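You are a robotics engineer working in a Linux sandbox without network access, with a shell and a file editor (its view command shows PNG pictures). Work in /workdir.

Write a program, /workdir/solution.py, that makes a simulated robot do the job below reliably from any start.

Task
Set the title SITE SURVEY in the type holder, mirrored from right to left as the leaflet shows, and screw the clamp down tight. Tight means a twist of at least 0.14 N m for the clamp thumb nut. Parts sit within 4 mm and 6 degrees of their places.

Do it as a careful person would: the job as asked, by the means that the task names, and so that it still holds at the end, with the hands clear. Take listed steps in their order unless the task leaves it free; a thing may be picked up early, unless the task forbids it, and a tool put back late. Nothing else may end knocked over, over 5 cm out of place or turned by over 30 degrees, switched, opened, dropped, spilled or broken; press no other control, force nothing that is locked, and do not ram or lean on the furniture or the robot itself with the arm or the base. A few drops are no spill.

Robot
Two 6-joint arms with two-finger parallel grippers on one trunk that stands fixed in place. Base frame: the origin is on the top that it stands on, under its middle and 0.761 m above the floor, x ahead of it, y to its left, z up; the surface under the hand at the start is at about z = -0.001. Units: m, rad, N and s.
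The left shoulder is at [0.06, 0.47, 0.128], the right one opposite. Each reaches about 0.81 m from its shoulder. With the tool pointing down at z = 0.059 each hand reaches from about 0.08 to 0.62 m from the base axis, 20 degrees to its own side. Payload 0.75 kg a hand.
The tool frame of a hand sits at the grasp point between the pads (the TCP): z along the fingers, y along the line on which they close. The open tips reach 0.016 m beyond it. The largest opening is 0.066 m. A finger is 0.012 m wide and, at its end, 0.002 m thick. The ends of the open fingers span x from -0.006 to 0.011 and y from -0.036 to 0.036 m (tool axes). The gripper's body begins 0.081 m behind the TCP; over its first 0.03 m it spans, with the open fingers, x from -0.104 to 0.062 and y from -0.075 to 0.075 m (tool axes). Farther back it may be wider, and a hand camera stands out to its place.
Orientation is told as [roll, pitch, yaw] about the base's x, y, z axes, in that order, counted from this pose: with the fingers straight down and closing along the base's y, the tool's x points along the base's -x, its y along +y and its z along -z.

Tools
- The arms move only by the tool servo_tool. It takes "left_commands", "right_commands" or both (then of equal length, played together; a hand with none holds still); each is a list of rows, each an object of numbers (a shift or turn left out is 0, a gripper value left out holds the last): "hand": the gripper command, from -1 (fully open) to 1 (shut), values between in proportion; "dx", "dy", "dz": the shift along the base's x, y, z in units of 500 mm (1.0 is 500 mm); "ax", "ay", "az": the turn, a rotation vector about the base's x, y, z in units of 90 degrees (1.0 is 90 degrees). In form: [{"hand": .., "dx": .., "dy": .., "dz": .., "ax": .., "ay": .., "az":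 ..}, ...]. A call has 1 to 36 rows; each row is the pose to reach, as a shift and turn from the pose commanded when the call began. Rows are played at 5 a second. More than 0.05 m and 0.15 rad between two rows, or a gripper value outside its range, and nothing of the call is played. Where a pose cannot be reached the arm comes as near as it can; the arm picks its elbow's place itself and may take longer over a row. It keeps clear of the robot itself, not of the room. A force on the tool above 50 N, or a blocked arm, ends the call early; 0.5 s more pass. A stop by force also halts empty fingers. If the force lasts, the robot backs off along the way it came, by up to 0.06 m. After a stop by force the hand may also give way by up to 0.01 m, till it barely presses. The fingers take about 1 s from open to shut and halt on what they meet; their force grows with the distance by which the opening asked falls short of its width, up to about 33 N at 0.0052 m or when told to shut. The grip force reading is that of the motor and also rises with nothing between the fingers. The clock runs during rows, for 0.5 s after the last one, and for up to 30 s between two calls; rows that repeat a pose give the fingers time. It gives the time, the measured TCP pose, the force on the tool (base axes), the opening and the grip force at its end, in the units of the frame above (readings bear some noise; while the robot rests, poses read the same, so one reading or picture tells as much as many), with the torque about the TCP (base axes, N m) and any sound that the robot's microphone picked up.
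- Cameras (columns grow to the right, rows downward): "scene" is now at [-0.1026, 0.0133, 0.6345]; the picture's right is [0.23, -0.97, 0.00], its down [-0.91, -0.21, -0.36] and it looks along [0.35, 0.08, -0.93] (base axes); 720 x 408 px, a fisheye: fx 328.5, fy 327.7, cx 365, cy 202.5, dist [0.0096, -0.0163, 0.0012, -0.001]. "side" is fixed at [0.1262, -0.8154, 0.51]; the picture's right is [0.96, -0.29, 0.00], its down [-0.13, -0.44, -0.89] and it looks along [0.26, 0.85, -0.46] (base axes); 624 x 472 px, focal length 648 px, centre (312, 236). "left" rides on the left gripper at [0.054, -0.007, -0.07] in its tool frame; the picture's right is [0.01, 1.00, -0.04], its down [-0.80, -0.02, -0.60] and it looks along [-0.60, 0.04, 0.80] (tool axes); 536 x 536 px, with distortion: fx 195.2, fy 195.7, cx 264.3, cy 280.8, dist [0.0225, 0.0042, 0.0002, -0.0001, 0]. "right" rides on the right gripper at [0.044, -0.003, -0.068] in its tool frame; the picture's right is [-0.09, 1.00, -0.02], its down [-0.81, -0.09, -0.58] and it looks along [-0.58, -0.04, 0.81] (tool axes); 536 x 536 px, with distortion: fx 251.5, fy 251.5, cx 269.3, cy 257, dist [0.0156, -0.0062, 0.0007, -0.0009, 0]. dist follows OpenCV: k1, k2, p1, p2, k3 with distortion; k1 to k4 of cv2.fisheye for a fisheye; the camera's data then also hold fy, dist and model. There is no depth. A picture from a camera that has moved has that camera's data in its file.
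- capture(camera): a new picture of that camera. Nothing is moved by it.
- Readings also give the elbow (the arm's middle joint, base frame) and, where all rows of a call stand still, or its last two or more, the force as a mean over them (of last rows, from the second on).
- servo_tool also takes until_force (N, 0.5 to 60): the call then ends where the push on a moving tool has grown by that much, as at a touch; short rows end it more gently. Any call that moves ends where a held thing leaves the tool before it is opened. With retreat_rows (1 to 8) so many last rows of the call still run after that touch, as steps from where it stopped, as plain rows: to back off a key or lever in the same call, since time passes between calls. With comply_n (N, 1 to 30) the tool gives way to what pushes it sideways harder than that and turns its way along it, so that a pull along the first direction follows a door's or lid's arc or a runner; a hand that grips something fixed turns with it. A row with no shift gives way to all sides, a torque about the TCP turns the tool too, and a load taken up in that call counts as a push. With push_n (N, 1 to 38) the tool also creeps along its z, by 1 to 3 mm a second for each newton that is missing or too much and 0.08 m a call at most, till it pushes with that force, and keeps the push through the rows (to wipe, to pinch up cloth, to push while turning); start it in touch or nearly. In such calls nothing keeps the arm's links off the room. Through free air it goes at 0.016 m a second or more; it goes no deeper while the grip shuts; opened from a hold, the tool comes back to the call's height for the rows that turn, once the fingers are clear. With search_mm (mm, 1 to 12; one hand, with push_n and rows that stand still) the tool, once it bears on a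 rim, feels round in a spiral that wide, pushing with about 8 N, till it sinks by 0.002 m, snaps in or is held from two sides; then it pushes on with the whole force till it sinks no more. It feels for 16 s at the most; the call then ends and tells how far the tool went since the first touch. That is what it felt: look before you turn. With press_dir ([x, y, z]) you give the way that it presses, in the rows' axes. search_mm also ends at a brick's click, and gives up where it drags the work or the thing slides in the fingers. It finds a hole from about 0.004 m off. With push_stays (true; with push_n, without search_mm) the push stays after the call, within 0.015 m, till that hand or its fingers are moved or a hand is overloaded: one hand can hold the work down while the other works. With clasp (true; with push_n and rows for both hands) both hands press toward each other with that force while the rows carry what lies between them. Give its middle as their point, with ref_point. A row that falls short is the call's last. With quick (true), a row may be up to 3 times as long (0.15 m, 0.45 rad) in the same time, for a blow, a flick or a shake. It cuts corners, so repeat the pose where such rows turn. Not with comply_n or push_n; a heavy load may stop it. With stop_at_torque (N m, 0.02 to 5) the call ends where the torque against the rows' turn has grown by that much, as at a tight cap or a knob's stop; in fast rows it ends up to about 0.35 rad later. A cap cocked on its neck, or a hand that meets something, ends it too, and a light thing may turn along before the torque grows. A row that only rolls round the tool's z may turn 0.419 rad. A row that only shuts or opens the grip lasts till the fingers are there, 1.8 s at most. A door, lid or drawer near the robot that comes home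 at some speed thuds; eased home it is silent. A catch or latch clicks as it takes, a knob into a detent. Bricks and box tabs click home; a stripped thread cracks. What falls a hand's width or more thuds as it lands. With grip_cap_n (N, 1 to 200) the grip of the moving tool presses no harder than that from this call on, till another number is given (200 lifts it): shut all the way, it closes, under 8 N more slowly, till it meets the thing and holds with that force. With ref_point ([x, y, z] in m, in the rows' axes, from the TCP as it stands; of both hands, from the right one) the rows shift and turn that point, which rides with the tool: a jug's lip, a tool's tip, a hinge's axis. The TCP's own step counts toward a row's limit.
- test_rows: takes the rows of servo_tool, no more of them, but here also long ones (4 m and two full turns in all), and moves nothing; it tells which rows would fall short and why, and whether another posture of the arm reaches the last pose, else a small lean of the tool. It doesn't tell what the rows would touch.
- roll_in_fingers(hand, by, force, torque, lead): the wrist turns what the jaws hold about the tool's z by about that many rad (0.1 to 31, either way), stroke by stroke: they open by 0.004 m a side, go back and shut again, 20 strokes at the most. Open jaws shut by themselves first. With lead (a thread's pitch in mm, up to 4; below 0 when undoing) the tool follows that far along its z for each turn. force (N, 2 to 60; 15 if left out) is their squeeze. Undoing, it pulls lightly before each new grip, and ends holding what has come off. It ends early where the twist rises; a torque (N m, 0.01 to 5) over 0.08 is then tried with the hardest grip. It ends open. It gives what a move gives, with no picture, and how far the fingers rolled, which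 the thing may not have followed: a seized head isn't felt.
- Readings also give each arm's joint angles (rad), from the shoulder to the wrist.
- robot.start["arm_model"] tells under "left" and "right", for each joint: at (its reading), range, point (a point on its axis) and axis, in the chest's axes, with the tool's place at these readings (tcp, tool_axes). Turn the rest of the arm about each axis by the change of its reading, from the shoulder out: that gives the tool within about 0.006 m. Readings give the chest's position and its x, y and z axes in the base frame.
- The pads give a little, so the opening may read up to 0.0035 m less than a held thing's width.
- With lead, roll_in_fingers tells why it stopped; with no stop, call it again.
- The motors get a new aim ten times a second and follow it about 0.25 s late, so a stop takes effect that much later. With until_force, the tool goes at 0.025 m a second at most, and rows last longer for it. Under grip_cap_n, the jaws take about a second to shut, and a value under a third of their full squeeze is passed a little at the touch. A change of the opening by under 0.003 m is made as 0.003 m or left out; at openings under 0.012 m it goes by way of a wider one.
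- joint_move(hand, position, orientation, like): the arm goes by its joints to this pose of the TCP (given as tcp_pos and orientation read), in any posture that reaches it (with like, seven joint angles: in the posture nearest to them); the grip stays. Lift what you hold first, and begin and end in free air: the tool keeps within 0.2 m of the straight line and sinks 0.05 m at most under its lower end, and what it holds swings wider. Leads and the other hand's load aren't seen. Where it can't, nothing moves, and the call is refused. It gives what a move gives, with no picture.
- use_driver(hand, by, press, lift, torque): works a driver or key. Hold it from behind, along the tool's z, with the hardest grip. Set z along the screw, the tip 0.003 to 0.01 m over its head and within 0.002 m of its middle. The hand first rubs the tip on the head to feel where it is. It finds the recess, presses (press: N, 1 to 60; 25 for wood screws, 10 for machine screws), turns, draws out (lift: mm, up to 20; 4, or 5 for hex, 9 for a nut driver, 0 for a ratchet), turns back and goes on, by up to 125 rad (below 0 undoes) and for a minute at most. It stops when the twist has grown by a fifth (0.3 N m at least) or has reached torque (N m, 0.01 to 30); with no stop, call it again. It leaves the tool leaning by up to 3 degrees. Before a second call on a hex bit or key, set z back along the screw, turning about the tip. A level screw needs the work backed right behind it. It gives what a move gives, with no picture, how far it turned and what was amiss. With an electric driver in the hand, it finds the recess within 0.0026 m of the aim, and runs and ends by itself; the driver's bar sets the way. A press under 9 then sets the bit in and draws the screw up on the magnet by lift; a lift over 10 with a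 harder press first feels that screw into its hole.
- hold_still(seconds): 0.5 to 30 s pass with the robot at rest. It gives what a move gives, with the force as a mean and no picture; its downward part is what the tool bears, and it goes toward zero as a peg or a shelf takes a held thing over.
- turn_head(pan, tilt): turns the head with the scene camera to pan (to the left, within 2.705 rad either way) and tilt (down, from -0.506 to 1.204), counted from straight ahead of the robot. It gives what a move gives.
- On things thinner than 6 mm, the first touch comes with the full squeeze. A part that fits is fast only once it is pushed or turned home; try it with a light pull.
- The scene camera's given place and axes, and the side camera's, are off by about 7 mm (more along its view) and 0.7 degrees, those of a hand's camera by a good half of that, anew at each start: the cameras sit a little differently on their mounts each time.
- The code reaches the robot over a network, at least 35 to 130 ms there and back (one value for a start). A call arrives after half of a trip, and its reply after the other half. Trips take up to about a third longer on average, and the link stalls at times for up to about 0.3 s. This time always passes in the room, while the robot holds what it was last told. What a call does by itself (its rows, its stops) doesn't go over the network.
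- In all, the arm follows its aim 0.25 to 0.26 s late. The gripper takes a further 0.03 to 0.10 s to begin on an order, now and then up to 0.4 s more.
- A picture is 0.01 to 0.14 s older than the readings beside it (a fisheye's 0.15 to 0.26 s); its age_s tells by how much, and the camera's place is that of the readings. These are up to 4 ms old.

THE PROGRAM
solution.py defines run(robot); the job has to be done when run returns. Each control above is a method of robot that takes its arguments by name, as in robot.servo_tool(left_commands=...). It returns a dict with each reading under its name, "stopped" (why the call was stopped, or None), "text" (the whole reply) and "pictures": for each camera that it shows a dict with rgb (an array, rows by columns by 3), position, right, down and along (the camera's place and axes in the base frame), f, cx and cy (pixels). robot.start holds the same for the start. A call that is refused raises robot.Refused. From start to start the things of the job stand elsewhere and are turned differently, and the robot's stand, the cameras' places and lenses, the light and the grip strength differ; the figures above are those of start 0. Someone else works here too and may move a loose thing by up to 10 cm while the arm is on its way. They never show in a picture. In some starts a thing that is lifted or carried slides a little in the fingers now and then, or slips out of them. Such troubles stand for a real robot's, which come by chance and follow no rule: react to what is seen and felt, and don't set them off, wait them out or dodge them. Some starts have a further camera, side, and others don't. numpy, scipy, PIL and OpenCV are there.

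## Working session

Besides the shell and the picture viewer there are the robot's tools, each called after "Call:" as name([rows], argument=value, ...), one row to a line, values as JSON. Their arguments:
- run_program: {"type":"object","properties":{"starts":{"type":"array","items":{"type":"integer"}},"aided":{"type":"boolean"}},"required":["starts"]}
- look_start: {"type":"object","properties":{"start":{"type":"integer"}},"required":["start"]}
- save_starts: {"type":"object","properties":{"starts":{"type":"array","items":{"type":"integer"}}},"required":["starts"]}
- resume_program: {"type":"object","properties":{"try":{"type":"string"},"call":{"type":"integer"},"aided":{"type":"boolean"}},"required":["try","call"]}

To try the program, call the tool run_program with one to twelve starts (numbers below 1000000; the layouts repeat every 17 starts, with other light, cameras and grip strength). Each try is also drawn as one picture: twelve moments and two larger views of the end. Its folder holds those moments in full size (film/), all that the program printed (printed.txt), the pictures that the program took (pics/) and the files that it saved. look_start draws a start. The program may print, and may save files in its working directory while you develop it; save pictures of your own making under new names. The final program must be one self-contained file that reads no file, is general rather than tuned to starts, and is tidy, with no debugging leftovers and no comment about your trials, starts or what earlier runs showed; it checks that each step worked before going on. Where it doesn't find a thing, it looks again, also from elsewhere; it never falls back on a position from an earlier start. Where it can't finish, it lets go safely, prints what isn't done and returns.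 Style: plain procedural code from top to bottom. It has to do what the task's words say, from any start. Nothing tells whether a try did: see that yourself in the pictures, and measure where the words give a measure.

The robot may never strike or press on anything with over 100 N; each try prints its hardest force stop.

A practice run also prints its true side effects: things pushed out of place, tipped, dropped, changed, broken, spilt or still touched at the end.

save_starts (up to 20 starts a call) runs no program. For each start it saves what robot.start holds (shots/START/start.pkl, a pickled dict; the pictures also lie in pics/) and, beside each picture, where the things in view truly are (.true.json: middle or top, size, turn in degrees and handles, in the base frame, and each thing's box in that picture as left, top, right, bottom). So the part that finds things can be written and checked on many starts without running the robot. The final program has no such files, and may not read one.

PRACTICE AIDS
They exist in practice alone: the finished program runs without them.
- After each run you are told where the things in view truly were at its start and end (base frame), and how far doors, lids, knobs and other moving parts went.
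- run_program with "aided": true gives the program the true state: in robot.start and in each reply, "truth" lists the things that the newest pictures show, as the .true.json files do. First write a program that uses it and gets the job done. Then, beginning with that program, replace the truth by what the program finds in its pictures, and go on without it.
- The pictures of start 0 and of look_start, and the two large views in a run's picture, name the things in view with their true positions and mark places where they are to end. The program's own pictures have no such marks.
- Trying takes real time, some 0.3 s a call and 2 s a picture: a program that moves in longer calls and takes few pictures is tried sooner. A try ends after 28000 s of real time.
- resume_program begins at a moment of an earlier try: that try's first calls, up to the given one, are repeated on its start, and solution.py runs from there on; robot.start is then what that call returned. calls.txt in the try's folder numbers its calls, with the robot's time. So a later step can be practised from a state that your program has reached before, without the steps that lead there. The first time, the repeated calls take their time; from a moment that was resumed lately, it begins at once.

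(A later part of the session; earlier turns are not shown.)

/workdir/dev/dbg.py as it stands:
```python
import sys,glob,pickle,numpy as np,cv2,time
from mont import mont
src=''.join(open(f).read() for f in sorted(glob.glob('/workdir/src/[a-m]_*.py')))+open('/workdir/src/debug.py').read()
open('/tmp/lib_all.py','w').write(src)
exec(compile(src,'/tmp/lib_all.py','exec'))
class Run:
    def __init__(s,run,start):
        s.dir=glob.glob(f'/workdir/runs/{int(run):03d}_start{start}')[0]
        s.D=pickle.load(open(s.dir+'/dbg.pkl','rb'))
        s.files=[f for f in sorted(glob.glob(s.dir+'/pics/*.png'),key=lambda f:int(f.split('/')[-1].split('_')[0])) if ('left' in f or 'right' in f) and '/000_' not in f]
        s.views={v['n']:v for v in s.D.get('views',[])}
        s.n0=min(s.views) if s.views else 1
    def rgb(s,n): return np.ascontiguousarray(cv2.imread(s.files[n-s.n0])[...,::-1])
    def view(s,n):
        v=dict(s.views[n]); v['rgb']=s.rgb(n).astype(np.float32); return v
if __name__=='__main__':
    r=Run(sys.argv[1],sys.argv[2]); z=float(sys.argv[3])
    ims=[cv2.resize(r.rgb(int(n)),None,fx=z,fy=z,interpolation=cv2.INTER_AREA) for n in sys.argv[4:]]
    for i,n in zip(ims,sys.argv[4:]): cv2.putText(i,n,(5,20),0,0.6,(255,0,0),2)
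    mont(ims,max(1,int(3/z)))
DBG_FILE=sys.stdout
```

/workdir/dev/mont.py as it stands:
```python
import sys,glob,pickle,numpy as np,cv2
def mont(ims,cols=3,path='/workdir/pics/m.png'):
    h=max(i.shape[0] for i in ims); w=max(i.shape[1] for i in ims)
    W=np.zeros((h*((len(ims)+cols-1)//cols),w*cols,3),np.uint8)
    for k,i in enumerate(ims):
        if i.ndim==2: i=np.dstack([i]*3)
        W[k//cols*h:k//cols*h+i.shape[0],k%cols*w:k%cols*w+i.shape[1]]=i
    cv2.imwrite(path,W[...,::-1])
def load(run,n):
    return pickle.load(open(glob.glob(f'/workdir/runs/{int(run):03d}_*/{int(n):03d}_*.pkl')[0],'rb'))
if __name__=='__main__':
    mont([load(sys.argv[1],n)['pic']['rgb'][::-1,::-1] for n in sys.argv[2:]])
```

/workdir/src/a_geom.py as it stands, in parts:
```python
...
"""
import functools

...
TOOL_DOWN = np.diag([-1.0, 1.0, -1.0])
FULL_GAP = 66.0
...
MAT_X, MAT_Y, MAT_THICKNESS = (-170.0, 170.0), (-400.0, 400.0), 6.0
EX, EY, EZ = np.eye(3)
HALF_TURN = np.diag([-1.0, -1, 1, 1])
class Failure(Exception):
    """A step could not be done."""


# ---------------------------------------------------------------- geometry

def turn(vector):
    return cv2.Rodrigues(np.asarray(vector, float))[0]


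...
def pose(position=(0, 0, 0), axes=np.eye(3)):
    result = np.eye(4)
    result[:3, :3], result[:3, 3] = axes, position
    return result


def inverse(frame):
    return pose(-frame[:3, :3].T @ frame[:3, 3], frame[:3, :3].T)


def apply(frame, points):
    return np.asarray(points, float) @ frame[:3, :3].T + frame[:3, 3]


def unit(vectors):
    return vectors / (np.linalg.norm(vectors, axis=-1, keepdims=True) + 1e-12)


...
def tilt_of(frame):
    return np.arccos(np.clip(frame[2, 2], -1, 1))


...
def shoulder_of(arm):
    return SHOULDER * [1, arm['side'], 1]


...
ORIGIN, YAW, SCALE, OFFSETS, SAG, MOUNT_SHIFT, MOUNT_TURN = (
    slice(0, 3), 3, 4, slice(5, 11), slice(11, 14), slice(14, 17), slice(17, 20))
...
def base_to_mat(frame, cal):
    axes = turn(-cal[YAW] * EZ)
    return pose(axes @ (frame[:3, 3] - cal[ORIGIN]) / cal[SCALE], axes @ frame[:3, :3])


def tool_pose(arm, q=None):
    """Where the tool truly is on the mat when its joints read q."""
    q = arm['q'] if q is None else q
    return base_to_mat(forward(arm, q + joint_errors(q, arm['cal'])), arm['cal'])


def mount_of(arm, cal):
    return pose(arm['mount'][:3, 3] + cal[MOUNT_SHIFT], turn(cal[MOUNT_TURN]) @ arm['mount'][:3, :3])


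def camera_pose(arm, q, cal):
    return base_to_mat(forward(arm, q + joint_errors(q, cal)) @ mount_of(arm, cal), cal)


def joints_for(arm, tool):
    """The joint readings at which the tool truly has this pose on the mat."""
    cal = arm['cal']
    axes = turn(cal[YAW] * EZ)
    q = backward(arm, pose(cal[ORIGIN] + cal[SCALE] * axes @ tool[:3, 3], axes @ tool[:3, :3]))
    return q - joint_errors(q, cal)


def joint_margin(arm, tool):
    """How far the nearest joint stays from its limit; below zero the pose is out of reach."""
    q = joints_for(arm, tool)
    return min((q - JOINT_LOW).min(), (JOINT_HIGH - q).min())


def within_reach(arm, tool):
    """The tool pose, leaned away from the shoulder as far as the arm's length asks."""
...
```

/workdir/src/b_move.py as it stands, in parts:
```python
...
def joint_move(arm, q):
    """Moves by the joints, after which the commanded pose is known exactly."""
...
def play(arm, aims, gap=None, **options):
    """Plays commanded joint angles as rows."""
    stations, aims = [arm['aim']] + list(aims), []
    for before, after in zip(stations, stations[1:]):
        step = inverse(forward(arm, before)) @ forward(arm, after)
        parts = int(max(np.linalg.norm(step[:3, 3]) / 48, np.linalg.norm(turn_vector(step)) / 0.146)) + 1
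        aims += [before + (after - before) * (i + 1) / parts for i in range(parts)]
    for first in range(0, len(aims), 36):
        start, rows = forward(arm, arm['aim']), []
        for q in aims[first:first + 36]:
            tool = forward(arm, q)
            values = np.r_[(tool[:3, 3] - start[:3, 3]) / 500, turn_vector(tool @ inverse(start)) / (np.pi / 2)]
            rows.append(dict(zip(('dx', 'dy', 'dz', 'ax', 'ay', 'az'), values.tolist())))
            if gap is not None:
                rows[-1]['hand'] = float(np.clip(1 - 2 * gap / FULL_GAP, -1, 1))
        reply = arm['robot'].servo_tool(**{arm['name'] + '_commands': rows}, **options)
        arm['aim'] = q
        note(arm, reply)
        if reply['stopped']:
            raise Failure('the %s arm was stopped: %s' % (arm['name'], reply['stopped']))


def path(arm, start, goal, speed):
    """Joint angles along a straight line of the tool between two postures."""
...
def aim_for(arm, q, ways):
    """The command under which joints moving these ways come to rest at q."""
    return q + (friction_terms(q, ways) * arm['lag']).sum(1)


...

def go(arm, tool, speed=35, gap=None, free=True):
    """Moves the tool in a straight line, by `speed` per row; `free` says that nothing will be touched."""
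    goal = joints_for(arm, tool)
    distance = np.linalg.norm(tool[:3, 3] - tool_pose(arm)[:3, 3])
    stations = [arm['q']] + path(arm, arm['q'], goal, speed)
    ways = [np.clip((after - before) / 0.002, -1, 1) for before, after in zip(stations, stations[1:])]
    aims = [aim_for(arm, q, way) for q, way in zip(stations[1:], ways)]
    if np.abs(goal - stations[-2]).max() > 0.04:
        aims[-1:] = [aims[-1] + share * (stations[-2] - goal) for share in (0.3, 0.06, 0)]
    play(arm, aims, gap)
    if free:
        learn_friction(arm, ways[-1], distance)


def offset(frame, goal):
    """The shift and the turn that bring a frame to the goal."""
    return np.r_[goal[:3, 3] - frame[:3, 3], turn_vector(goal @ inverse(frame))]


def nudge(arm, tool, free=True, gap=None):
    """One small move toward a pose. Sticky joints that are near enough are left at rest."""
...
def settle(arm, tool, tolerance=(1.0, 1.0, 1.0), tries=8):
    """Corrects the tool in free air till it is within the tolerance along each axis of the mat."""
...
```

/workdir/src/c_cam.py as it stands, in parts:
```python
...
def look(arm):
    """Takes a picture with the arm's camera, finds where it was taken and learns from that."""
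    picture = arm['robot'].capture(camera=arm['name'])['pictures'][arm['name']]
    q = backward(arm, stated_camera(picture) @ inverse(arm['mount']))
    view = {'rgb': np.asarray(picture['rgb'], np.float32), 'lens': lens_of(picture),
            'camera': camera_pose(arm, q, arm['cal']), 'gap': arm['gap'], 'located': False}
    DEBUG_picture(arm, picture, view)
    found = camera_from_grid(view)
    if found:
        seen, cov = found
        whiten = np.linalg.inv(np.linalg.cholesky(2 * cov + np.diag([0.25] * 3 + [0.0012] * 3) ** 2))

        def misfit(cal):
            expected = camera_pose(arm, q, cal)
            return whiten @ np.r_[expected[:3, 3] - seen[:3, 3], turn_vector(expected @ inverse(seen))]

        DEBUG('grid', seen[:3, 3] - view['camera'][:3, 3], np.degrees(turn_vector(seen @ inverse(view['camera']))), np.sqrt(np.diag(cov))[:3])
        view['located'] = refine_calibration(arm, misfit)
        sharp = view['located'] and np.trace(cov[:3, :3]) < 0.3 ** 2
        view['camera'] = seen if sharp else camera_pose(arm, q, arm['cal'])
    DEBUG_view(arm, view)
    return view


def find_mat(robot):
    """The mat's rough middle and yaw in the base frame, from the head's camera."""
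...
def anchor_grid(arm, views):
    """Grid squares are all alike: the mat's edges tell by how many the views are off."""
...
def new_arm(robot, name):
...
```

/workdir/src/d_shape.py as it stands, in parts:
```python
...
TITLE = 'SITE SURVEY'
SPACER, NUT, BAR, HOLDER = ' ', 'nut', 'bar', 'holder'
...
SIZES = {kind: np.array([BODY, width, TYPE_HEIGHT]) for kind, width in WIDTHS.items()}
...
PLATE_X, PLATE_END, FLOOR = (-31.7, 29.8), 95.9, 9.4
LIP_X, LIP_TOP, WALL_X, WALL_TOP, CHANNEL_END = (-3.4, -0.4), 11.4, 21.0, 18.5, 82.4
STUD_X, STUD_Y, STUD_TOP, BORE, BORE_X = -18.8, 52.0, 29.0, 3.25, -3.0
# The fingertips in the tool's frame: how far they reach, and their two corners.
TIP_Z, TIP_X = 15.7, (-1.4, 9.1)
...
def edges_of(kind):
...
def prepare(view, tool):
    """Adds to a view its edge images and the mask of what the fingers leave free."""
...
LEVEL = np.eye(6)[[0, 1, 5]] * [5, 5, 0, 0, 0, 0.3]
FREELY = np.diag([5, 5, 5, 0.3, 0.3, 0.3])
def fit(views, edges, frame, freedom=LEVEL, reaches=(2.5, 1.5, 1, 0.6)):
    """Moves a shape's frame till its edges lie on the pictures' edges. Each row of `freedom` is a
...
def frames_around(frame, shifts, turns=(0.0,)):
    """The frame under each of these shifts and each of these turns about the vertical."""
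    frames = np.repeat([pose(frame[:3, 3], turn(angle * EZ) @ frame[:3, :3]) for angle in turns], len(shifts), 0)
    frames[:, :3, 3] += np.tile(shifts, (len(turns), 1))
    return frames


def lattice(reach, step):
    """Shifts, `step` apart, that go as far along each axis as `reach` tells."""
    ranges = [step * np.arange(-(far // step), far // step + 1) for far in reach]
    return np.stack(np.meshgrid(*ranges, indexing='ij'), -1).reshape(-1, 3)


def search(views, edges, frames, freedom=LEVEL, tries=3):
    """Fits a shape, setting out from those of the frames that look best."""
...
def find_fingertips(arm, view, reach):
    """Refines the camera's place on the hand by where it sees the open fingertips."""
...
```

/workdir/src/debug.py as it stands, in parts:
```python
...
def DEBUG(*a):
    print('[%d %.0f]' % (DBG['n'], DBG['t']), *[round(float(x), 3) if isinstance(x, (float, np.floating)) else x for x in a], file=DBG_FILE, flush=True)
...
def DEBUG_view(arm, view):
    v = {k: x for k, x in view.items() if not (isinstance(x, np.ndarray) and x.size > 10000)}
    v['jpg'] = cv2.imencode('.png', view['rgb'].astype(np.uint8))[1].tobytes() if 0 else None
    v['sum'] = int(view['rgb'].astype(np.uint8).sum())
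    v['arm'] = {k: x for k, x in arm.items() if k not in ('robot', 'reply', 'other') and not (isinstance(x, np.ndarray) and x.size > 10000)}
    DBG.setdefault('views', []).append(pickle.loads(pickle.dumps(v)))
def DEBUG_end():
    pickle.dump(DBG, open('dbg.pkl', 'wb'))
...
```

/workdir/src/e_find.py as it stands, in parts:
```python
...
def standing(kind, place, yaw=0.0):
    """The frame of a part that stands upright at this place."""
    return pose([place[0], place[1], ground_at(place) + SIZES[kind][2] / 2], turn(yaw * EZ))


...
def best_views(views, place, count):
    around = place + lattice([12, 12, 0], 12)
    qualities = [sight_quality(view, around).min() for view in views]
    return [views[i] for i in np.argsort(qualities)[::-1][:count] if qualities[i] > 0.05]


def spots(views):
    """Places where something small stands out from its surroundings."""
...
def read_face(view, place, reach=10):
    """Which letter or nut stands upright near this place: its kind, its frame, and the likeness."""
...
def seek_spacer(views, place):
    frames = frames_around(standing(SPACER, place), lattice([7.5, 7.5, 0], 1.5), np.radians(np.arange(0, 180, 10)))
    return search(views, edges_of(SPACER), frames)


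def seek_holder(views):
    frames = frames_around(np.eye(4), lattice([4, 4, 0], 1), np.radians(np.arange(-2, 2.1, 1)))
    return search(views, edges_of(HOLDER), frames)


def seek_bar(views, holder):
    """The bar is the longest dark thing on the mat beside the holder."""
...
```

```bash
cd /workdir && python3 - <<'E'
s=open('src/b_move.py').read()
a=s.index("def go(arm"); b=s.index("    ways = [np.clip((after")
s=s[:a]+'''def go(arm, *tools, speed=35, gap=None, free=True):
    """Moves the tool in straight lines, by `speed` per row; `free` says that nothing will be touched."""
    distance = np.linalg.norm(tools[-1][:3, 3] - tool_pose(arm)[:3, 3])
    stations = [arm['q']]
    for tool in tools:
        goal = joints_for(arm, within_reach(arm, tool))
        stations += path(arm, stations[-1], goal, speed)
'''+s[b:]
s=s.replace('''        if reply['stopped']:
            raise Failure(''','''        if reply['stopped']:
            raise Mishap(''')
open('src/b_move.py','w').write(s)
s=open('src/a_geom.py').read()
s=s.replace('''    """A step could not be done."""
''','''    """A step could not be done."""


class Mishap(Failure):
    """A step went wrong, but may be tried again."""
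''')
s=s.replace('''def unit(vectors)''','''def shifted(frame, shift):
    return pose(frame[:3, 3] + shift, frame[:3, :3])


def unit(vectors)''')
open('src/a_geom.py','w').write(s)
s=open('src/c_cam.py').read()
s=s.replace('''    DEBUG_view(arm, view)
    return view''','''    view['tool'] = view['camera'] @ inverse(camera_pose(arm, q, arm['cal'])) @ tool_pose(arm, q)
    prepare(view, view['camera'] @ inverse(mount_of(arm, arm['cal'])))
    DEBUG_view(arm, view)
    return view''')
open('src/c_cam.py','w').write(s)
E
cat >> src/e_find.py <<'E'
def distance_to(frame, size, points):
    """How far points lie outside a box; negative inside it."""
    beyond = np.abs(apply(inverse(frame), points)) - np.asarray(size) / 2
    return np.linalg.norm(np.maximum(beyond, 0), axis=-1) + np.minimum(beyond.max(-1), 0)


def take_stock(job, views):
    """Lists the loose parts that stand upright, and the spots where something else lies."""
    parts, strays = [], []
    for place in spots(views):
        near = best_views(views, place, 3)
        if not near or any(distance_to(done['frame'], SIZES[done['kind']], place + 8 * EZ) < 3 for done in job['set']):
            continue
        kind, frame, likeness = max((read_face(view, place) for view in near[:2]), key=lambda found: found[2])
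        frame, share = fit(near, edges_of(kind), frame)
        if likeness < 0.84 or share < (0.62 if kind in TITLE or kind == NUT or likeness < 0.92 else 0.4):
            strays.append(place)
        elif all(np.linalg.norm(frame[:2, 3] - other['frame'][:2, 3]) > 7 for other in parts + job['set']):
            parts.append({'kind': kind, 'frame': frame})
    known = [(part['frame'], SIZES[part['kind']] + 12) for part in parts] + [(job['bar'], SIZES[BAR] + 12)]
    known += [(job['holder'] @ pose(middle), np.add(size, [16, 16, 40])) for middle, size in HOLDER_BOXES]
    strays = [place for place in strays if all(distance_to(*box, place) > 0 for box in known)]
    if all(done['kind'] != SPACER for done in job['set']):
        fits = [seek_spacer(best_views(views, place, 3), place) for place in strays]
        frame, share = max(fits + [(None, 0.66)], key=lambda found: found[1])
        DEBUG('spacer', sorted(round(float(f[1]), 2) for f in fits)[-3:])
        if frame is not None:
            parts.append({'kind': SPACER, 'frame': frame})
            strays = [place for place in strays if distance_to(frame, SIZES[SPACER] + 12, place) > 0]
    job['parts'], job['strays'] = parts, strays
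    DEBUG('stock', [(p['kind'], p['frame'][:2, 3].round().tolist()) for p in parts], [s[:2].tolist() for s in strays])


E
python3 - <<'E'
s=open('/workdir/src/d_shape.py').read()
s=s.replace("# The fingertips in the tool","""HOLDER_BOXES = [((-1, 0, FLOOR / 2), (61.5, 2 * PLATE_END, FLOOR)), ((80, 0, 13), (104, 24, 26)),
                ((WALL_X + 4.4, 0, WALL_TOP / 2), (8.8, 2 * PLATE_END, WALL_TOP))]
HOLDER_BOXES += [((9, side * (CHANNEL_END + 6.75), WALL_TOP / 2), (24.5, 13.5, WALL_TOP)) for side in (-1, 1)]
HOLDER_BOXES += [((STUD_X, side * STUD_Y, STUD_TOP / 2), (5, 5, STUD_TOP)) for side in (-1, 1)]
# The fingertips in the tool""")
open('/workdir/src/d_shape.py','w').write(s)
E
cat > src/f_plan.py <<'E'
# ---------------------------------------------------------------- choosing grips

TRAVEL_HEIGHT = 58.0
SURROUNDINGS = [(pose([0, 0, -50]), (np.ptp(MAT_X), np.ptp(MAT_Y), 100)), (pose([0, 0, -50 - MAT_THICKNESS]), (2000, 2000, 100)),
                (pose([225, 0, 0], turn(0.4 * EY)), (40, 500, 540))]


def hand_hull(gap):
    """Points on the outside of the fingers, their rail, the camera and the bracket opposite it."""
    points = [(x, gap / 2 + y, TIP_Z - back) for back in (0, 3, 6, 10, 15, 22, 30, 40, 50, 60)
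              for x in np.linspace(TIP_X[0] - 0.36 * back, TIP_X[1] + 0.3 * back, 3 + back // 8)
              for y in (0.085 * back, 0.5 + 0.5 * back)]
    points += [(x, y, -73) for x in (-25, 22) for y in range(0, 76, 15)]
    points += [(x, y, z) for x, z in ((52, -71), (63, -84)) for y in (0, 12)]
    points += [(x, y, z) for x, z in ((-114, -125), (-104, -103), (-85, -110), (-65, -118)) for y in (0, 14, 28)]
    return np.vstack([points, np.multiply(points, [1, -1, 1])])


def obstacles(job, part):
    """Boxes round all that the hand must stay off while it handles this part."""
    boxes = SURROUNDINGS + [(job['holder'] @ pose(middle), size) for middle, size in HOLDER_BOXES]
    boxes += [(other['frame'], SIZES[other['kind']]) for other in job['parts'] if other is not part]
    boxes += [(pose(place), (22, 22, 22)) for place in job['strays'] if np.linalg.norm(place - part['frame'][:3, 3]) > 32]
    if part['kind'] != BAR:
        boxes += [(job['bar'], SIZES[BAR])]
    return boxes


def clearance(arm, tool, opening, boxes):
    hull = apply(tool, hand_hull(opening * arm['cal'][SCALE]) / arm['cal'][SCALE])
    return min(distance_to(frame, size, hull).min() for frame, size in boxes)


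def raised(arm, tool, height=TRAVEL_HEIGHT):
    """The tool pose, lifted till the fingertips are at this height."""
    return shifted(tool, max(height - apply(tool, TIP_Z / arm['cal'][SCALE] * EZ)[2], 0) * EZ)


def lean_of(tool):
    return np.pi - tilt_of(tool)


def strain(arm, tool):
    """How awkward it is to work at this pose; infinite where the arm can't."""
    if lean_of(tool) > 0.88:
        return np.inf
    margin = min(joint_margin(arm, tool), joint_margin(arm, shifted(tool, 25 * EZ)))
    return np.inf if margin < 0.03 else lean_of(tool) + 0.6 * max(0.35 - margin, 0)


def grip_on(arm, closing, approach, point, across=np.mean(TIP_X)):
    """The tool's pose in a part's frame when the fingertips meet at this point of the part."""
    axes = np.array([np.cross(closing, approach), closing, approach]).T
    return pose(point, axes) @ pose(np.array([-across, 0, -TIP_Z]) / arm['cal'][SCALE])


def best_move(job, part, options):
    """The easiest of the options (arm, grip, goal, extra cost) for which the hand has room; or None."""
    boxes, ranked = obstacles(job, part), []
    for arm, grip, goal, extra in options:
        cost = extra + strain(arm, part['frame'] @ grip)
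        if cost < np.inf:
            ranked.append((cost + strain(arm, goal @ grip), arm, grip, goal))
    for cost, arm, grip, goal in sorted(ranked, key=lambda option: option[0]):
        width = SIZES[part['kind']] @ np.abs(grip[:3, 1]) if part['kind'] != NUT else SIZES[NUT][0]
        if cost < np.inf and clearance(arm, goal @ grip, width + 7, boxes) > 1.5:
            for opening in width + np.array([16, 11, 7]):
                if clearance(arm, part['frame'] @ grip, opening, boxes) > 1.5:
                    DEBUG('move', repr(part['kind']), arm['name'], 'cost', cost, 'lean', np.degrees([lean_of(part['frame'] @ grip), lean_of(goal @ grip)]), 'opening', opening, 'to', goal[:3, 3])
                    return {'arm': arm, 'grip': grip, 'goal': goal, 'width': width, 'opening': opening}
    return None


def setting_options(job, part, slot):
    """Grips across a piece's body that clear the holder's wall and the piece set before it."""
    _, width, height = SIZES[part['kind']]
    for goal in [slot, slot @ HALF_TURN] if part['kind'] in 'SI ' else [slot]:
        aside = max(6.8 - width / 2, 0) * goal[1, :3]
        for arm, closing, lean in itertools.product(job['arms'], (EX, -EX), np.radians(np.arange(-16, 17, 4))):
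            point = aside + (WALL_TOP - FLOOR + 3 - height / 2 + 5 * abs(lean)) * EZ
            grip = grip_on(arm, closing, turn(lean * EX) @ -EZ, point)
            yield arm, grip, goal, 0.1 * (goal @ grip)[1, 0]


def shifting_options(job, part, goals):
    """Any grips that bring a part to one of the goals."""
    for closing, lean in itertools.product((EX, -EX, EY, -EY), np.radians(np.arange(-180, 180, 5))):
        approach = turn(lean * closing) @ -EZ
        if abs(part['frame'][2, :3] @ closing) < 0.5 and part['frame'][2, :3] @ approach < -0.64:
            for arm, goal in itertools.product(job['arms'], goals):
                slants = np.arccos(np.clip([-part['frame'][2, :3] @ approach, -goal[2, :3] @ approach], -1, 1))
                if slants.max() < 0.88 and slants.sum() < np.arccos(min(goal[2, :3] @ part['frame'][2, :3], 1)) + 0.5:
                    point = 4 * EZ if part['kind'] == NUT else -2 * approach
                    yield arm, grip_on(arm, closing, approach, point), goal, 0.2 * abs(closing[1]) + slants @ slants


def free_spots(job, part, room):
    """Places on the mat with room around them, those that both arms reach most easily first."""
    boxes = obstacles(job, part)[2:]
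    places = lattice([140, 300, 0], 10)
    space = np.min([distance_to(frame, size, places + 10 * EZ) for frame, size in boxes], 0)
    shoulders = [base_to_mat(pose(shoulder_of(arm)), arm['cal'])[:2, 3] for arm in job['arms']]
    farther = np.max([np.linalg.norm(places[:, :2] - shoulder, axis=1) for shoulder in shoulders], 0)
    cost = np.maximum(farther * job['arms'][0]['cal'][SCALE], 540) - 2 * np.minimum(space, room + 15)
    chosen = []
    for index in np.argsort(cost):
        if space[index] > room and all(np.linalg.norm(places[index] - other) > 45 for other in chosen):
            chosen.append(places[index])
    return chosen


E
sed -i 's/^import functools$/import functools\nimport itertools/' src/a_geom.py
cat > src/g_handle.py <<'E'
# ---------------------------------------------------------------- handling

GRIP_FORCE = 20


def travel(arm, tool, gap=None, height=TRAVEL_HEIGHT):
    """Lifts the hand and brings it over a pose, once the other arm is out of the way."""
    park(arm['other'])
    arm['busy'] = True
    now = tool_pose(arm)
    way = [raised(arm, now, height)] * int(raised(arm, now, height)[2, 3] > now[2, 3] + 5)
    go(arm, *way, raised(arm, tool, height), gap=gap)


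def park(arm):
    if arm['busy']:
        go(arm, raised(arm, tool_pose(arm), 90), tool_pose(arm, arm['parked']), speed=45)
        arm['busy'] = False


def survey_views(arm):
    views = []
    for x, y in ((-40, 280), (70, 280), (60, 100), (-40, 90), (-140, 100), (-140, 270)):
        travel(arm, pose([x, y * arm['side'], 150], TOOL_DOWN), FULL_GAP)
        views.append(look(arm))
    return views


def calibrate(arm):
    views = survey_views(arm)
    anchor_grid(arm, views)
    if not sum(find_fingertips(arm, view, 12) for view in views[:4]):
        raise Failure('the %s camera does not show its fingertips' % arm['name'])
    for view in views:
        prepare(view, view['camera'] @ inverse(mount_of(arm, arm['cal'])))
    DEBUG('cal', arm['cal'][:5], np.degrees(arm['cal'][5:14]), arm['cal'][14:17])
    return views


def relocate(arm, part, reach):
    """Looks at a part from close by and corrects its frame."""
    view = look(arm)
    frames = frames_around(part['frame'], lattice([reach, reach, 0], 1), [-0.08, 0, 0.08])
    frame, share = search([view], edges_of(part['kind']), frames, LEVEL, 2)
    DEBUG('relocate', repr(part['kind']), share, DEBUG_offset(part['frame'], frame))
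    if share < 0.55:
        raise Mishap('the part is no longer where it was seen')
    part['frame'] = frame
    return view


def in_fingers(tool, shift, pitch):
    """How a held part may move: it slides between the pads and pivots about the line they close on."""
    axes = tool[:3, :3].T
    return np.block([[axes * [[shift], [0.5], [shift]], 0 * axes], [0 * axes, axes * [[0.02], [pitch], [0.02]]]])


def pick_up(part, move, force=GRIP_FORCE):
    arm, scale = move['arm'], move['arm']['cal'][SCALE]
    travel(arm, part['frame'] @ move['grip'], move['opening'] * scale)
    relocate(arm, part, 4)
    go(arm, shifted(part['frame'] @ move['grip'], 1.5 * EZ), speed=20)
    relocate(arm, part, 2)
    settle(arm, part['frame'] @ move['grip'], (0.9, 0.9, 0.8))
    play(arm, [arm['aim']], gap=0, grip_cap_n=force)
    DEBUG('gripped', arm['gap'] / scale, move['width'], arm['reply'][arm['name'] + '_grasp_force'])
    if not -4.5 < arm['gap'] / scale - move['width'] < 1.5:
        raise Mishap('the fingers did not close on the part as expected')
    view = look(arm)
    frames = frames_around(part['frame'], lattice([2, 2, 0], 1))
    frame, share = search([view], edges_of(part['kind']), frames, FREELY * [1, 1, 0.03, 0.03, 0.03, 1], 2)
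    arm['held'] = {'kind': part['kind'], 'seat': inverse(view['tool']) @ frame, 'gap': arm['gap']}
    DEBUG('seat', share, DEBUG_offset(inverse(move['grip']), arm['held']['seat']), 'moved', DEBUG_offset(part['frame'], frame))


def check_hold(arm):
    """Looks how the part sits in the fingers now. Gives the view."""
    held, view = arm['held'], look(arm)
    if arm['gap'] < held['gap'] - 5:
        raise Mishap('the part slipped out of the fingers')
    frame, share = fit([view], edges_of(held['kind']), view['tool'] @ held['seat'], in_fingers(view['tool'], 1, 0.05))
    DEBUG('hold', share, DEBUG_offset(held['seat'], inverse(view['tool']) @ frame), 'at', DEBUG_offset(np.eye(4), frame), 'gap', arm['gap'])
    held['seat'] = inverse(view['tool']) @ frame
    return view


def carrying(arm, frame):
    """The tool pose that brings the held part to this frame."""
    return frame @ inverse(arm['held']['seat'])


def held_frame(arm):
    return tool_pose(arm) @ arm['held']['seat']


def let_go(arm, opening):
    play(arm, [arm['aim']], gap=opening * arm['cal'][SCALE])
    arm['held'] = None
    go(arm, raised(arm, tool_pose(arm)), speed=15)


def put_down(part, move):
    arm, goal = move['arm'], move['goal']
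    travel(arm, carrying(arm, goal))
    go(arm, carrying(arm, shifted(goal, 8 * EZ)), speed=20)
    check_hold(arm)
    go(arm, carrying(arm, shifted(goal, -1 * EZ)), speed=4, free=False)
    for _ in range(3):
        DEBUG('down', DEBUG_offset(goal, held_frame(arm)))
        if held_frame(arm)[2, 3] > goal[2, 3] + 0.6:
            nudge(arm, carrying(arm, shifted(goal, -1 * EZ)), free=False)
    part['frame'] = pose(np.r_[held_frame(arm)[:2, 3], goal[2, 3]], goal[:3, :3])
    let_go(arm, move['width'] + 12)
    relocate(arm, part, 4)


def next_slot(job, kind):
    """Where the next piece belongs: against the wall and the piece before it."""
    edge = -CHANNEL_END
    if job['set']:
        last = job['set'][-1]
        edge = apply(inverse(job['holder']), last['frame'][:3, 3])[1] + SIZES[last['kind']][1] / 2
    return job['holder'] @ pose([WALL_X, edge, FLOOR] + SIZES[kind] * [-0.5, 0.5, 0.5])


def insert(job, part, move):
    arm, slot = move['arm'], move['goal']

    def beside(x, y, z):
        return carrying(arm, shifted(slot, [x, y, z]))

    last = len(job['set']) == len(TITLE) - 1
    side = (CHANNEL_END - apply(inverse(job['holder']), slot[:3, 3])[1] - SIZES[part['kind']][1] / 2) / 2 if last else 3.5
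    travel(arm, beside(-2.5, side + 1, 30))
    check_hold(arm)
    if last:
        go(arm, beside(-2.5, 3.5, 13), speed=10)
    else:
        settle(arm, beside(-2.5, side, 28), (1.5, 1.5, 3))
    go(arm, beside(-2.5, side, 13), speed=10)
    check_hold(arm)
    settle(arm, beside(-2.5, side, 13), (1, 0.6 if last else 1.2, 2))
    for step in ((-2.5, side, 5.5), (2, side, 5.5), (2, side, -1.5), (1, -2.5, -0.5)):
        go(arm, beside(*step), speed=3, free=False)
        DEBUG('step', step, DEBUG_offset(slot, held_frame(arm)), arm['reply'][arm['name'] + '_contact_force'])
    check_hold(arm)
    play(arm, [aim_for(arm, arm['q'], np.zeros(6))])
    DEBUG('relaxed', DEBUG_offset(slot, held_frame(arm)))
    let_go(arm, move['width'] + 7)
    view = look(arm)
    frame, share = search([view], edges_of(part['kind']), frames_around(slot, lattice([2, 3, 0], 1)), FREELY * [1, 1, 0.1, 0.1, 0.1, 1], 2)
    DEBUG('SET', repr(part['kind']), share, DEBUG_offset(slot, frame), 'holder', DEBUG_offset(job['holder'], fit([view], edges_of(HOLDER), job['holder'])[0]))
    part['frame'] = fit([view], edges_of(part['kind']), pose(np.r_[frame[:2, 3], slot[2, 3]], slot[:3, :3]))[0]
    job['parts'] = [other for other in job['parts'] if other is not part]
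    job['set'].append(part)


def set_piece(job, kind):
    slot = next_slot(job, kind)
    parts = [part for part in job['parts'] if part['kind'] == kind]
    for _ in range(3):
        for part in parts:
            move = best_move(job, part, setting_options(job, part, slot))
            if move:
                pick_up(part, move)
                return insert(job, part, move)
        part = parts[0]
        for spot in free_spots(job, part, 30):
            goals = [standing(kind, spot, yaw) for yaw in np.radians([0, 90, 180, 270])]
            goals = [goal for goal in goals if best_move(job, dict(part, frame=goal), setting_options(job, part, slot))]
            move = best_move(job, part, shifting_options(job, part, goals))
            if move:
                pick_up(part, move)
                put_down(part, move)
                break


def start_job(robot):
    arms = [new_arm(robot, name) for name in ('left', 'right')]
    for arm, other in zip(arms, arms[::-1]):
        joint_move(arm, arm['parked'])
        arm.update(other=other, busy=False, held=None)
    origin, yaw, scale = find_mat(robot)
    views = []
    for arm in arms:
        arm['cal'][ORIGIN], arm['cal'][YAW], arm['cal'][SCALE] = origin, yaw, scale
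        views += calibrate(arm)
    job = {'arms': arms, 'set': []}
    job['holder'], share = seek_holder(best_views(views, np.zeros(3), 4))
    job['bar'], share = seek_bar(views, job['holder'])
    take_stock(job, views)
    return job


E
cat >> src/debug.py <<'E'
def DEBUG_offset(a, b):
    o = offset(a, b)
    return np.r_[o[:3], np.degrees(o[3:])].round(1)
E
cat > src/x_t1.py <<'E'
def run(robot):
    try:
        job = start_job(robot)
        for kind in TITLE[:5]:
            set_piece(job, kind)
    finally:
        DEBUG_end()
E
./mk.sh x_t1.py
```

```text
(no output)
```

Call:
run_program(starts=[0], aided=true)

```text
start 0: the program ran to its end; ended at 189 s after 152 calls; force stops 0; side effects: none; picture: runs/011_start0/film.png
truly, at the start (base frame, m): brass s letter middle [0.383, -0.282, 0.016], turned 154.0 degrees; brass i letter middle [0.362, 0.159, 0.016], turned 36.0 degrees; brass t letter middle [0.437, 0.267, 0.016], turned 73.0 degrees; brass e letter middle [0.226, 0.098, 0.016], turned -64.0 degrees; word spacer middle [0.221, 0.199, 0.014], turned 101.0 degrees; brass s letter middle [0.261, -0.182, 0.016], turned -6.0 degrees; brass u letter middle [0.317, -0.001, 0.016], turned 112.0 degrees; brass r letter middle [0.494, -0.171, 0.016], turned -120.0 degrees; brass v letter middle [0.233, 0.249, 0.016], turned -53.0 degrees; brass e letter middle [0.442, -0.14, 0.016], turned -171.0 degrees; brass y letter middle [0.342, 0.238, 0.016], turned -144.0 degrees; type clamp bar middle [0.269, 0.012, 0.015], turned 91.0 degrees; clamp thumb nut middle [0.271, 0.282, 0.015], turned 47.0 degrees; clamp thumb nut middle [0.458, -0.309, 0.015], turned -178.0 degrees; type holder middle [0.429, 0.025, 0.019],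 turned -87.0 degrees; type job board middle [0.381, 0.023, 0.005], turned -87.0 degrees
truly, at the end (base frame, m): brass s letter middle [0.383, -0.282, 0.016], turned 154.0 degrees; brass i letter middle [0.395, -0.039, 0.026], turned -87.0 degrees; brass t letter middle [0.394, -0.026, 0.026], turned -87.0 degrees; brass e letter middle [0.393, -0.012, 0.026], turned -87.0 degrees; word spacer middle [0.393, 0.0, 0.024], turned -87.0 degrees; brass s letter middle [0.396, -0.05, 0.026], turned -87.0 degrees; brass u letter middle [0.317, -0.001, 0.016], turned 112.0 degrees; brass r letter middle [0.494, -0.171, 0.016], turned -120.0 degrees; brass v letter middle [0.233, 0.249, 0.016], turned -53.0 degrees; brass e letter middle [0.442, -0.141, 0.016], turned -171.0 degrees; brass y letter middle [0.342, 0.238, 0.016], turned -144.0 degrees; type clamp bar middle [0.269, 0.012, 0.015], turned 91.0 degrees; clamp thumb nut middle [0.271, 0.282, 0.015], turned 47.0 degrees; clamp thumb nut middle [0.458, -0.309, 0.015], turned -178.0 degrees; type holder middle [0.429, 0.025, 0.019], turned -87.0 degrees; type job board middle [0.381, 0.023, 0.005], turned -87.0 degrees
truly, parts that move: appendix page stack edge turns from 0 (shut) to 40 (open) degrees: 0 at the start, 0 to 0 on the way, 0 at the end; appendix page stack middle turns from 0 (shut) to 40 (open) degrees: -0 at the start, -0 to -0 on the way, -0 at the end
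```

```bash
cd /workdir; grep -v '\] grid\|anchor' runs/011_start0/log.txt | sed 's/  */ /g' | cut -c1-260 | head -90
```

```text
[0 3] mat (402.01385498046875, 26.226837158203125) (328.2452392578125, 783.8212890625) 3.189
[6 18] tips 0.957 [-3.97 -1.64 2.94]
[6 18] tips 0.961 [-0.02 0. 0. ]
[6 18] tips 0.958 [-0.03 0.01 0.01]
[6 18] tips 0.895 [-0.05 0.01 -0. ]
[6 18] cal [366.97 16.89 2.77 0.04 0.99] [-0. 0. 0.23 2.09 1.97 1.76 -0.03 0.03 -0.03] [ 2.16 1.22 -3.23]
[12 33] tips 0.76 [-3.49 -1.93 -2.96]
[12 33] tips 0.812 [0.06 0.01 0.02]
[12 33] tips 0.83 [ 0.03 0. -0.04]
[12 33] tips 0.742 [-0.03 0.03 -0.27]
[12 33] cal [375.21 25.76 6.6 0.06 0.99] [-0.02 -0.36 0.08 1.52 0.37 -1.46 0.12 -0.02 0.02] [3.98 0.21 2.3 ]
[12 33] spacer [0.59, 0.83, 0.86]
[12 33] stock [('E', [-153.0, 84.0]), ('V', [-137.0, 237.0]), ('S', [-133.0, -201.0]), ('nut', [-97.0, 268.0]), ('U', [-66.0, -21.0]), ('L', [-45.0, -275.0]), ('Y', [-27.0, 220.0]), ('S', [-15.0, -309.0]), ('I', [-11.0, 139.0]), ('E', [53.0, -169.0]), ('nut', 
[12 33] move 'S' right cost -0.1 lean [0. 0.] opening 37.0 to [ 10.46 -75. 21. ]
[13 43] relocate 'S' 0.849 [ 0.2 -0. 0. 0. 0. 0.6]
[14 45] relocate 'S' 0.846 [-0.1 -0. 0. 0. 0. 0.1]
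[14 46] gripped 20.286 21.0 19.2
[15 46] seat 0.835 [ 1.3 -0.2 -1. 0.1 0.1 -0.7] moved [ 0.2 -1.2 -0. -0. 0.2 1.1]
[16 50] hold 0.815 [-0.2 0. 0.4 0.2 -0.1 -0. ] at [ 7.6 -70.5 57.1 0.1 -0.2 -0. ] gap 20.0
[17 52] hold 0.82 [-0.1 0.1 0.2 -0.2 0.1 -0. ] at [ 5.8 -71.1 33.3 -0.2 0.6 0.1] gap 20.0
[17 54] step (-2.5, 3.5, 5.5) [-2.9 4.1 7.1 0. -0.1 -0. ] [4.1, 5.5, 0.8]
[17 55] step (2, 3.5, 5.5) [0.2 5.4 5.6 0.1 0.2 0.2] [-10.3, -11.5, -0.9]
[17 56] step (2, 3.5, -1.5) [ 0.5 4.9 -0.2 0. 0.2 0.3] [-3.6, -4.5, 1.6]
[17 58] step (1, -2.5, -0.5) [ 0.2 0.7 -0.1 0.6 -0. 0.1] [8.5, 14.5, -0.4]
[18 58] hold 0.725 [ 0.1 -0.1 -0.2 0.4 -0.5 -0.1] at [ 10.7 -74.4 21.2 1.2 -0.4 0.2] gap 20.0
[18 58] relaxed [ 0.5 0.6 0.1 1.1 -0.6 0.2]
[19 60] SET 'S' 0.74 [ 0.5 0.4 -0. -0. -0.8 0.6] holder [ 0.2 -0. 0. 0. 0. 0.2]
[19 60] move 'I' left cost 0.255 lean [8. 8.] opening 37.0 to [ 10.47 -62.58 21. ]
[20 71] relocate 'I' 0.933 [ 0. 0.2 0. 0. 0. -0.2]
[21 73] relocate 'I' 0.921 [-0. -0. 0. 0. 0. -0.2]
[21 76] gripped 20.004 21.0 19.0
[22 76] seat 0.865 [ 1.5 0.2 -0.4 -0.7 0.6 0.4] moved [-0.3 0.4 -0. 0. -0. -0.7]
[23 85] hold 0.882 [-0.1 0.1 0. 0.1 -0.9 0.1] at [ 6.5 -56.8 57.7 0.9 -0. -0.5] gap 19.8
[24 87] hold 0.954 [ 0. 0.1 -0.4 -0.1 -0.6 -0.1] at [ 7.5 -58.8 32.2 0.8 -0. 0.2] gap 19.8
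[24 91] step (-2.5, 3.5, 5.5) [-3.6 2.2 4.4 0.1 0.2 -0.1] [9.0, -13.5, 0.5]
[24 92] step (2, 3.5, 5.5) [ 0.2 2.1 3.4 -0. 0.2 -0.4] [-10.9, 14.3, -1.6]
[24 93] step (2, 3.5, -1.5) [ 0.1 1.5 1. -0.2 0.1 -0.3] [7.4, -12.5, 4.8]
[24 94] step (1, -2.5, -0.5) [ 0.2 0.2 0.6 0.4 0.3 -0. ] [-12.4, 19.6, 2.4]
[25 94] hold 0.786 [-0.1 0. -0.1 0.2 -0.5 0. ] at [ 10.7 -62.4 22. 0.9 0.2 -0.1] gap 19.8
[25 95] relaxed [ 0.2 0.3 0.7 0.8 -0. 0. ]
[26 97] SET 'I' 0.816 [-0. 0.3 -0. 0.2 0.2 -0.2] holder [ 0.3 -0.1 0. 0. 0. 0.2]
[26 97] move 'T' left cost 0.143 lean [4. 4.] opening 37.0 to [ 10.47 -49.87 21. ]
[27 105] relocate 'T' 0.891 [0.1 0. 0. 0. 0. 0.5]
[28 107] relocate 'T' 0.879 [-0.1 -0. 0. 0. 0. -0.8]
[28 109] gripped 20.255 21.0 19.5
[29 109] seat 0.94 [ 1.4 0.2 0.3 0. 0.4 -0.1] moved [ 0.2 -0.2 -0. -0. 0.1 0. ]
[30 119] hold 0.883 [-0.1 0.1 0.1 0. -0.6 0. ] at [ 7.3 -45.4 55.2 0.8 0.2 0.1] gap 20.0
[31 121] hold 0.886 [-0.1 -0.1 0.1 0.2 -0.2 0. ] at [ 7.3 -45.4 32.8 0.4 -0.3 -0.2] gap 20.0
[31 122] step (-2.5, 3.5, 5.5) [-3.6 4.2 4.4 0.3 -0.2 -0.1] [-2.4, 2.2, 1.9]
[31 124] step (2, 3.5, 5.5) [ 0.4 3.6 4.6 0.3 0.3 -0.2] [-10.2, 14.9, -0.7]
[31 125] step (2, 3.5, -1.5) [ 0.5 1.6 2.3 -0.2 0.3 -0.1] [4.6, -7.5, 2.2]
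[31 126] step (1, -2.5, -0.5) [ 0.5 -0.3 0.3 0.4 0.5 -0.3] [-13.0, 20.1, 1.6]
[32 126] hold 0.814 [ 0.6 0.2 0.1 -0. 3.1 0. ] at [ 10.6 -50.8 21.5 -2.8 0.6 -0.3] gap 20.0
[32 127] relaxed [ 0.3 -0.9 0.4 -2.7 0.6 -0.3]
[33 129] SET 'T' 0.828 [ 0. -0.3 0. -0.2 0.3 0.1] holder [ 0.3 -0.1 0. 0. 0. 0.1]
[33 129] move 'E' right cost 0.214 lean [4. 4.] opening 37.0 to [ 10.48 -35.46 21. ]
[34 141] relocate 'E' 0.911 [-0. -0.2 0. 0. 0. -0.2]
[35 142] relocate 'E' 0.814 [-0. 0. 0. 0. 0. 0.7]
[35 144] gripped 20.262 21.0 18.4
[36 144] seat 0.757 [-0.1 -0.1 -1.3 0. -0. 0.2] moved [-0.4 -0.2 -0. 0.3 0. -0.8]
[37 146] hold 0.773 [-0.2 -0. 0.2 0.1 -1.3 -0. ] at [ 7.1 -28.6 55.4 1.4 -0.2 -0. ] gap 20.0
[38 148] hold 0.799 [-0.8 0. 0.1 -0.1 -2.9 -0.1] at [ 6.9 -32.6 34.4 2.9 0.2 -0. ] gap 20.0
[38 152] step (-2.5, 3.5, 5.5) [-1.4 3.5 7.6 0.4 -0.2 0.1] [2.2, 2.7, 2.1]
[38 153] step (2, 3.5, 5.5) [ 0.5 2.7 4.1 -0.1 0.3 -0.1] [-11.5, -14.8, -1.8]
[38 154] step (2, 3.5, -1.5) [ 0.4 3.2 0.6 -0.2 0.3 -0. ] [-0.7, 0.8, 5.0]
[38 155] step (1, -2.5, -0.5) [-0.1 1.1 0.7 0.2 0.1 0.3] [11.8, 18.0, -0.9]
[39 155] hold 0.734 [-0.3 -0. 0.4 0.3 -0.2 -0. ] at [ 10.3 -33.8 21.2 0.4 -0.1 0.3] gap 20.0
[39 156] relaxed [-0.1 1.8 1.5 0.4 -0.2 0.4]
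[40 159] SET 'E' 0.845 [-0.2 0.5 -0. -1.4 -0.1 1.3] holder [ 0.2 -0.1 0. 0. 0. 0.1]
[40 159] move ' ' left cost -0.057 lean [0. 0.] opening 37.0 to [ 10.49 -22.59 18.8 ]
[41 168] relocate ' ' 0.909 [-0. 0.1 0. 0. 0. 0.5]
[42 169] relocate ' ' 0.886 [-0. 0. 0. 0. 0. -0.7]
[42 172] gripped 20.054 21.0 19.2
[43 172] seat 0.886 [-0.7 0. -0.2 0. -0.7 -0.1] moved [ 0.2 -0. 0. -0. -0. -0.1]
[44 179] hold 0.851 [ 0.2 -0.2 -0.3 0.1 -1. -0.1] at [ 8.5 -18.2 53.8 -0.4 1.7 -179.9] gap 19.8
[45 181] hold 0.844 [-0.2 0.1 -0.1 0. -1.6 -0.1] at [ 7.1 -20.1 32.4 0.3 -2.6 179.9] gap 19.8
[45 183] step (-2.5, 3.5, 5.5) [-2.6 3.4 7.2 -0.1 -0.2 -0.1] [1.7, -2.5, 3.0]
[45 184] step (2, 3.5, 5.5) [ 0.4 4. 5.8 0.2 0.2 -0.2] [-9.8, 12.9, -1.1]
[45 185] step (2, 3.5, -1.5) [ 0.5 3.3 0.5 -0.1 0.1 -0. ] [-1.5, 0.5, 7.2]
[45 186] step (1, -2.5, -0.5) [ 0.4 -0.3 0.9 0.2 0. -0.1] [-8.6, 14.5, -0.7]
[46 186] hold 0.64 [ 0.1 0.1 -0. -0.1 1. 0.1] at [ 10.7 -23.1 19.9 0.4 1.3 179.8] gap 19.8
[46 187] relaxed [ 0.4 -0.5 0.9 -0.8 0.2 -0.1]
[47 189] SET ' ' 0.67 [-0.8 -0.8 -0. -0.3 -0.1 -0.3] holder [ 0.3 -0.1 0. 0. 0. 0.1]
```

```bash
cd /workdir/dev && cat > crop.py <<'E'
from dbg import *
r=Run(sys.argv[1],sys.argv[2]); ims=[]
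for n in sys.argv[3:]:
    im=cv2.resize(r.rgb(int(n))[90:330,148:388],None,fx=1.6,fy=1.6,interpolation=cv2.INTER_CUBIC); cv2.putText(im,n,(5,20),0,0.6,(255,0,0),2); ims.append(im)
mont(ims,4)
E
python3 crop.py 11 0 36 38 39 40 32 45 46 47
```

```text
(no output)
```

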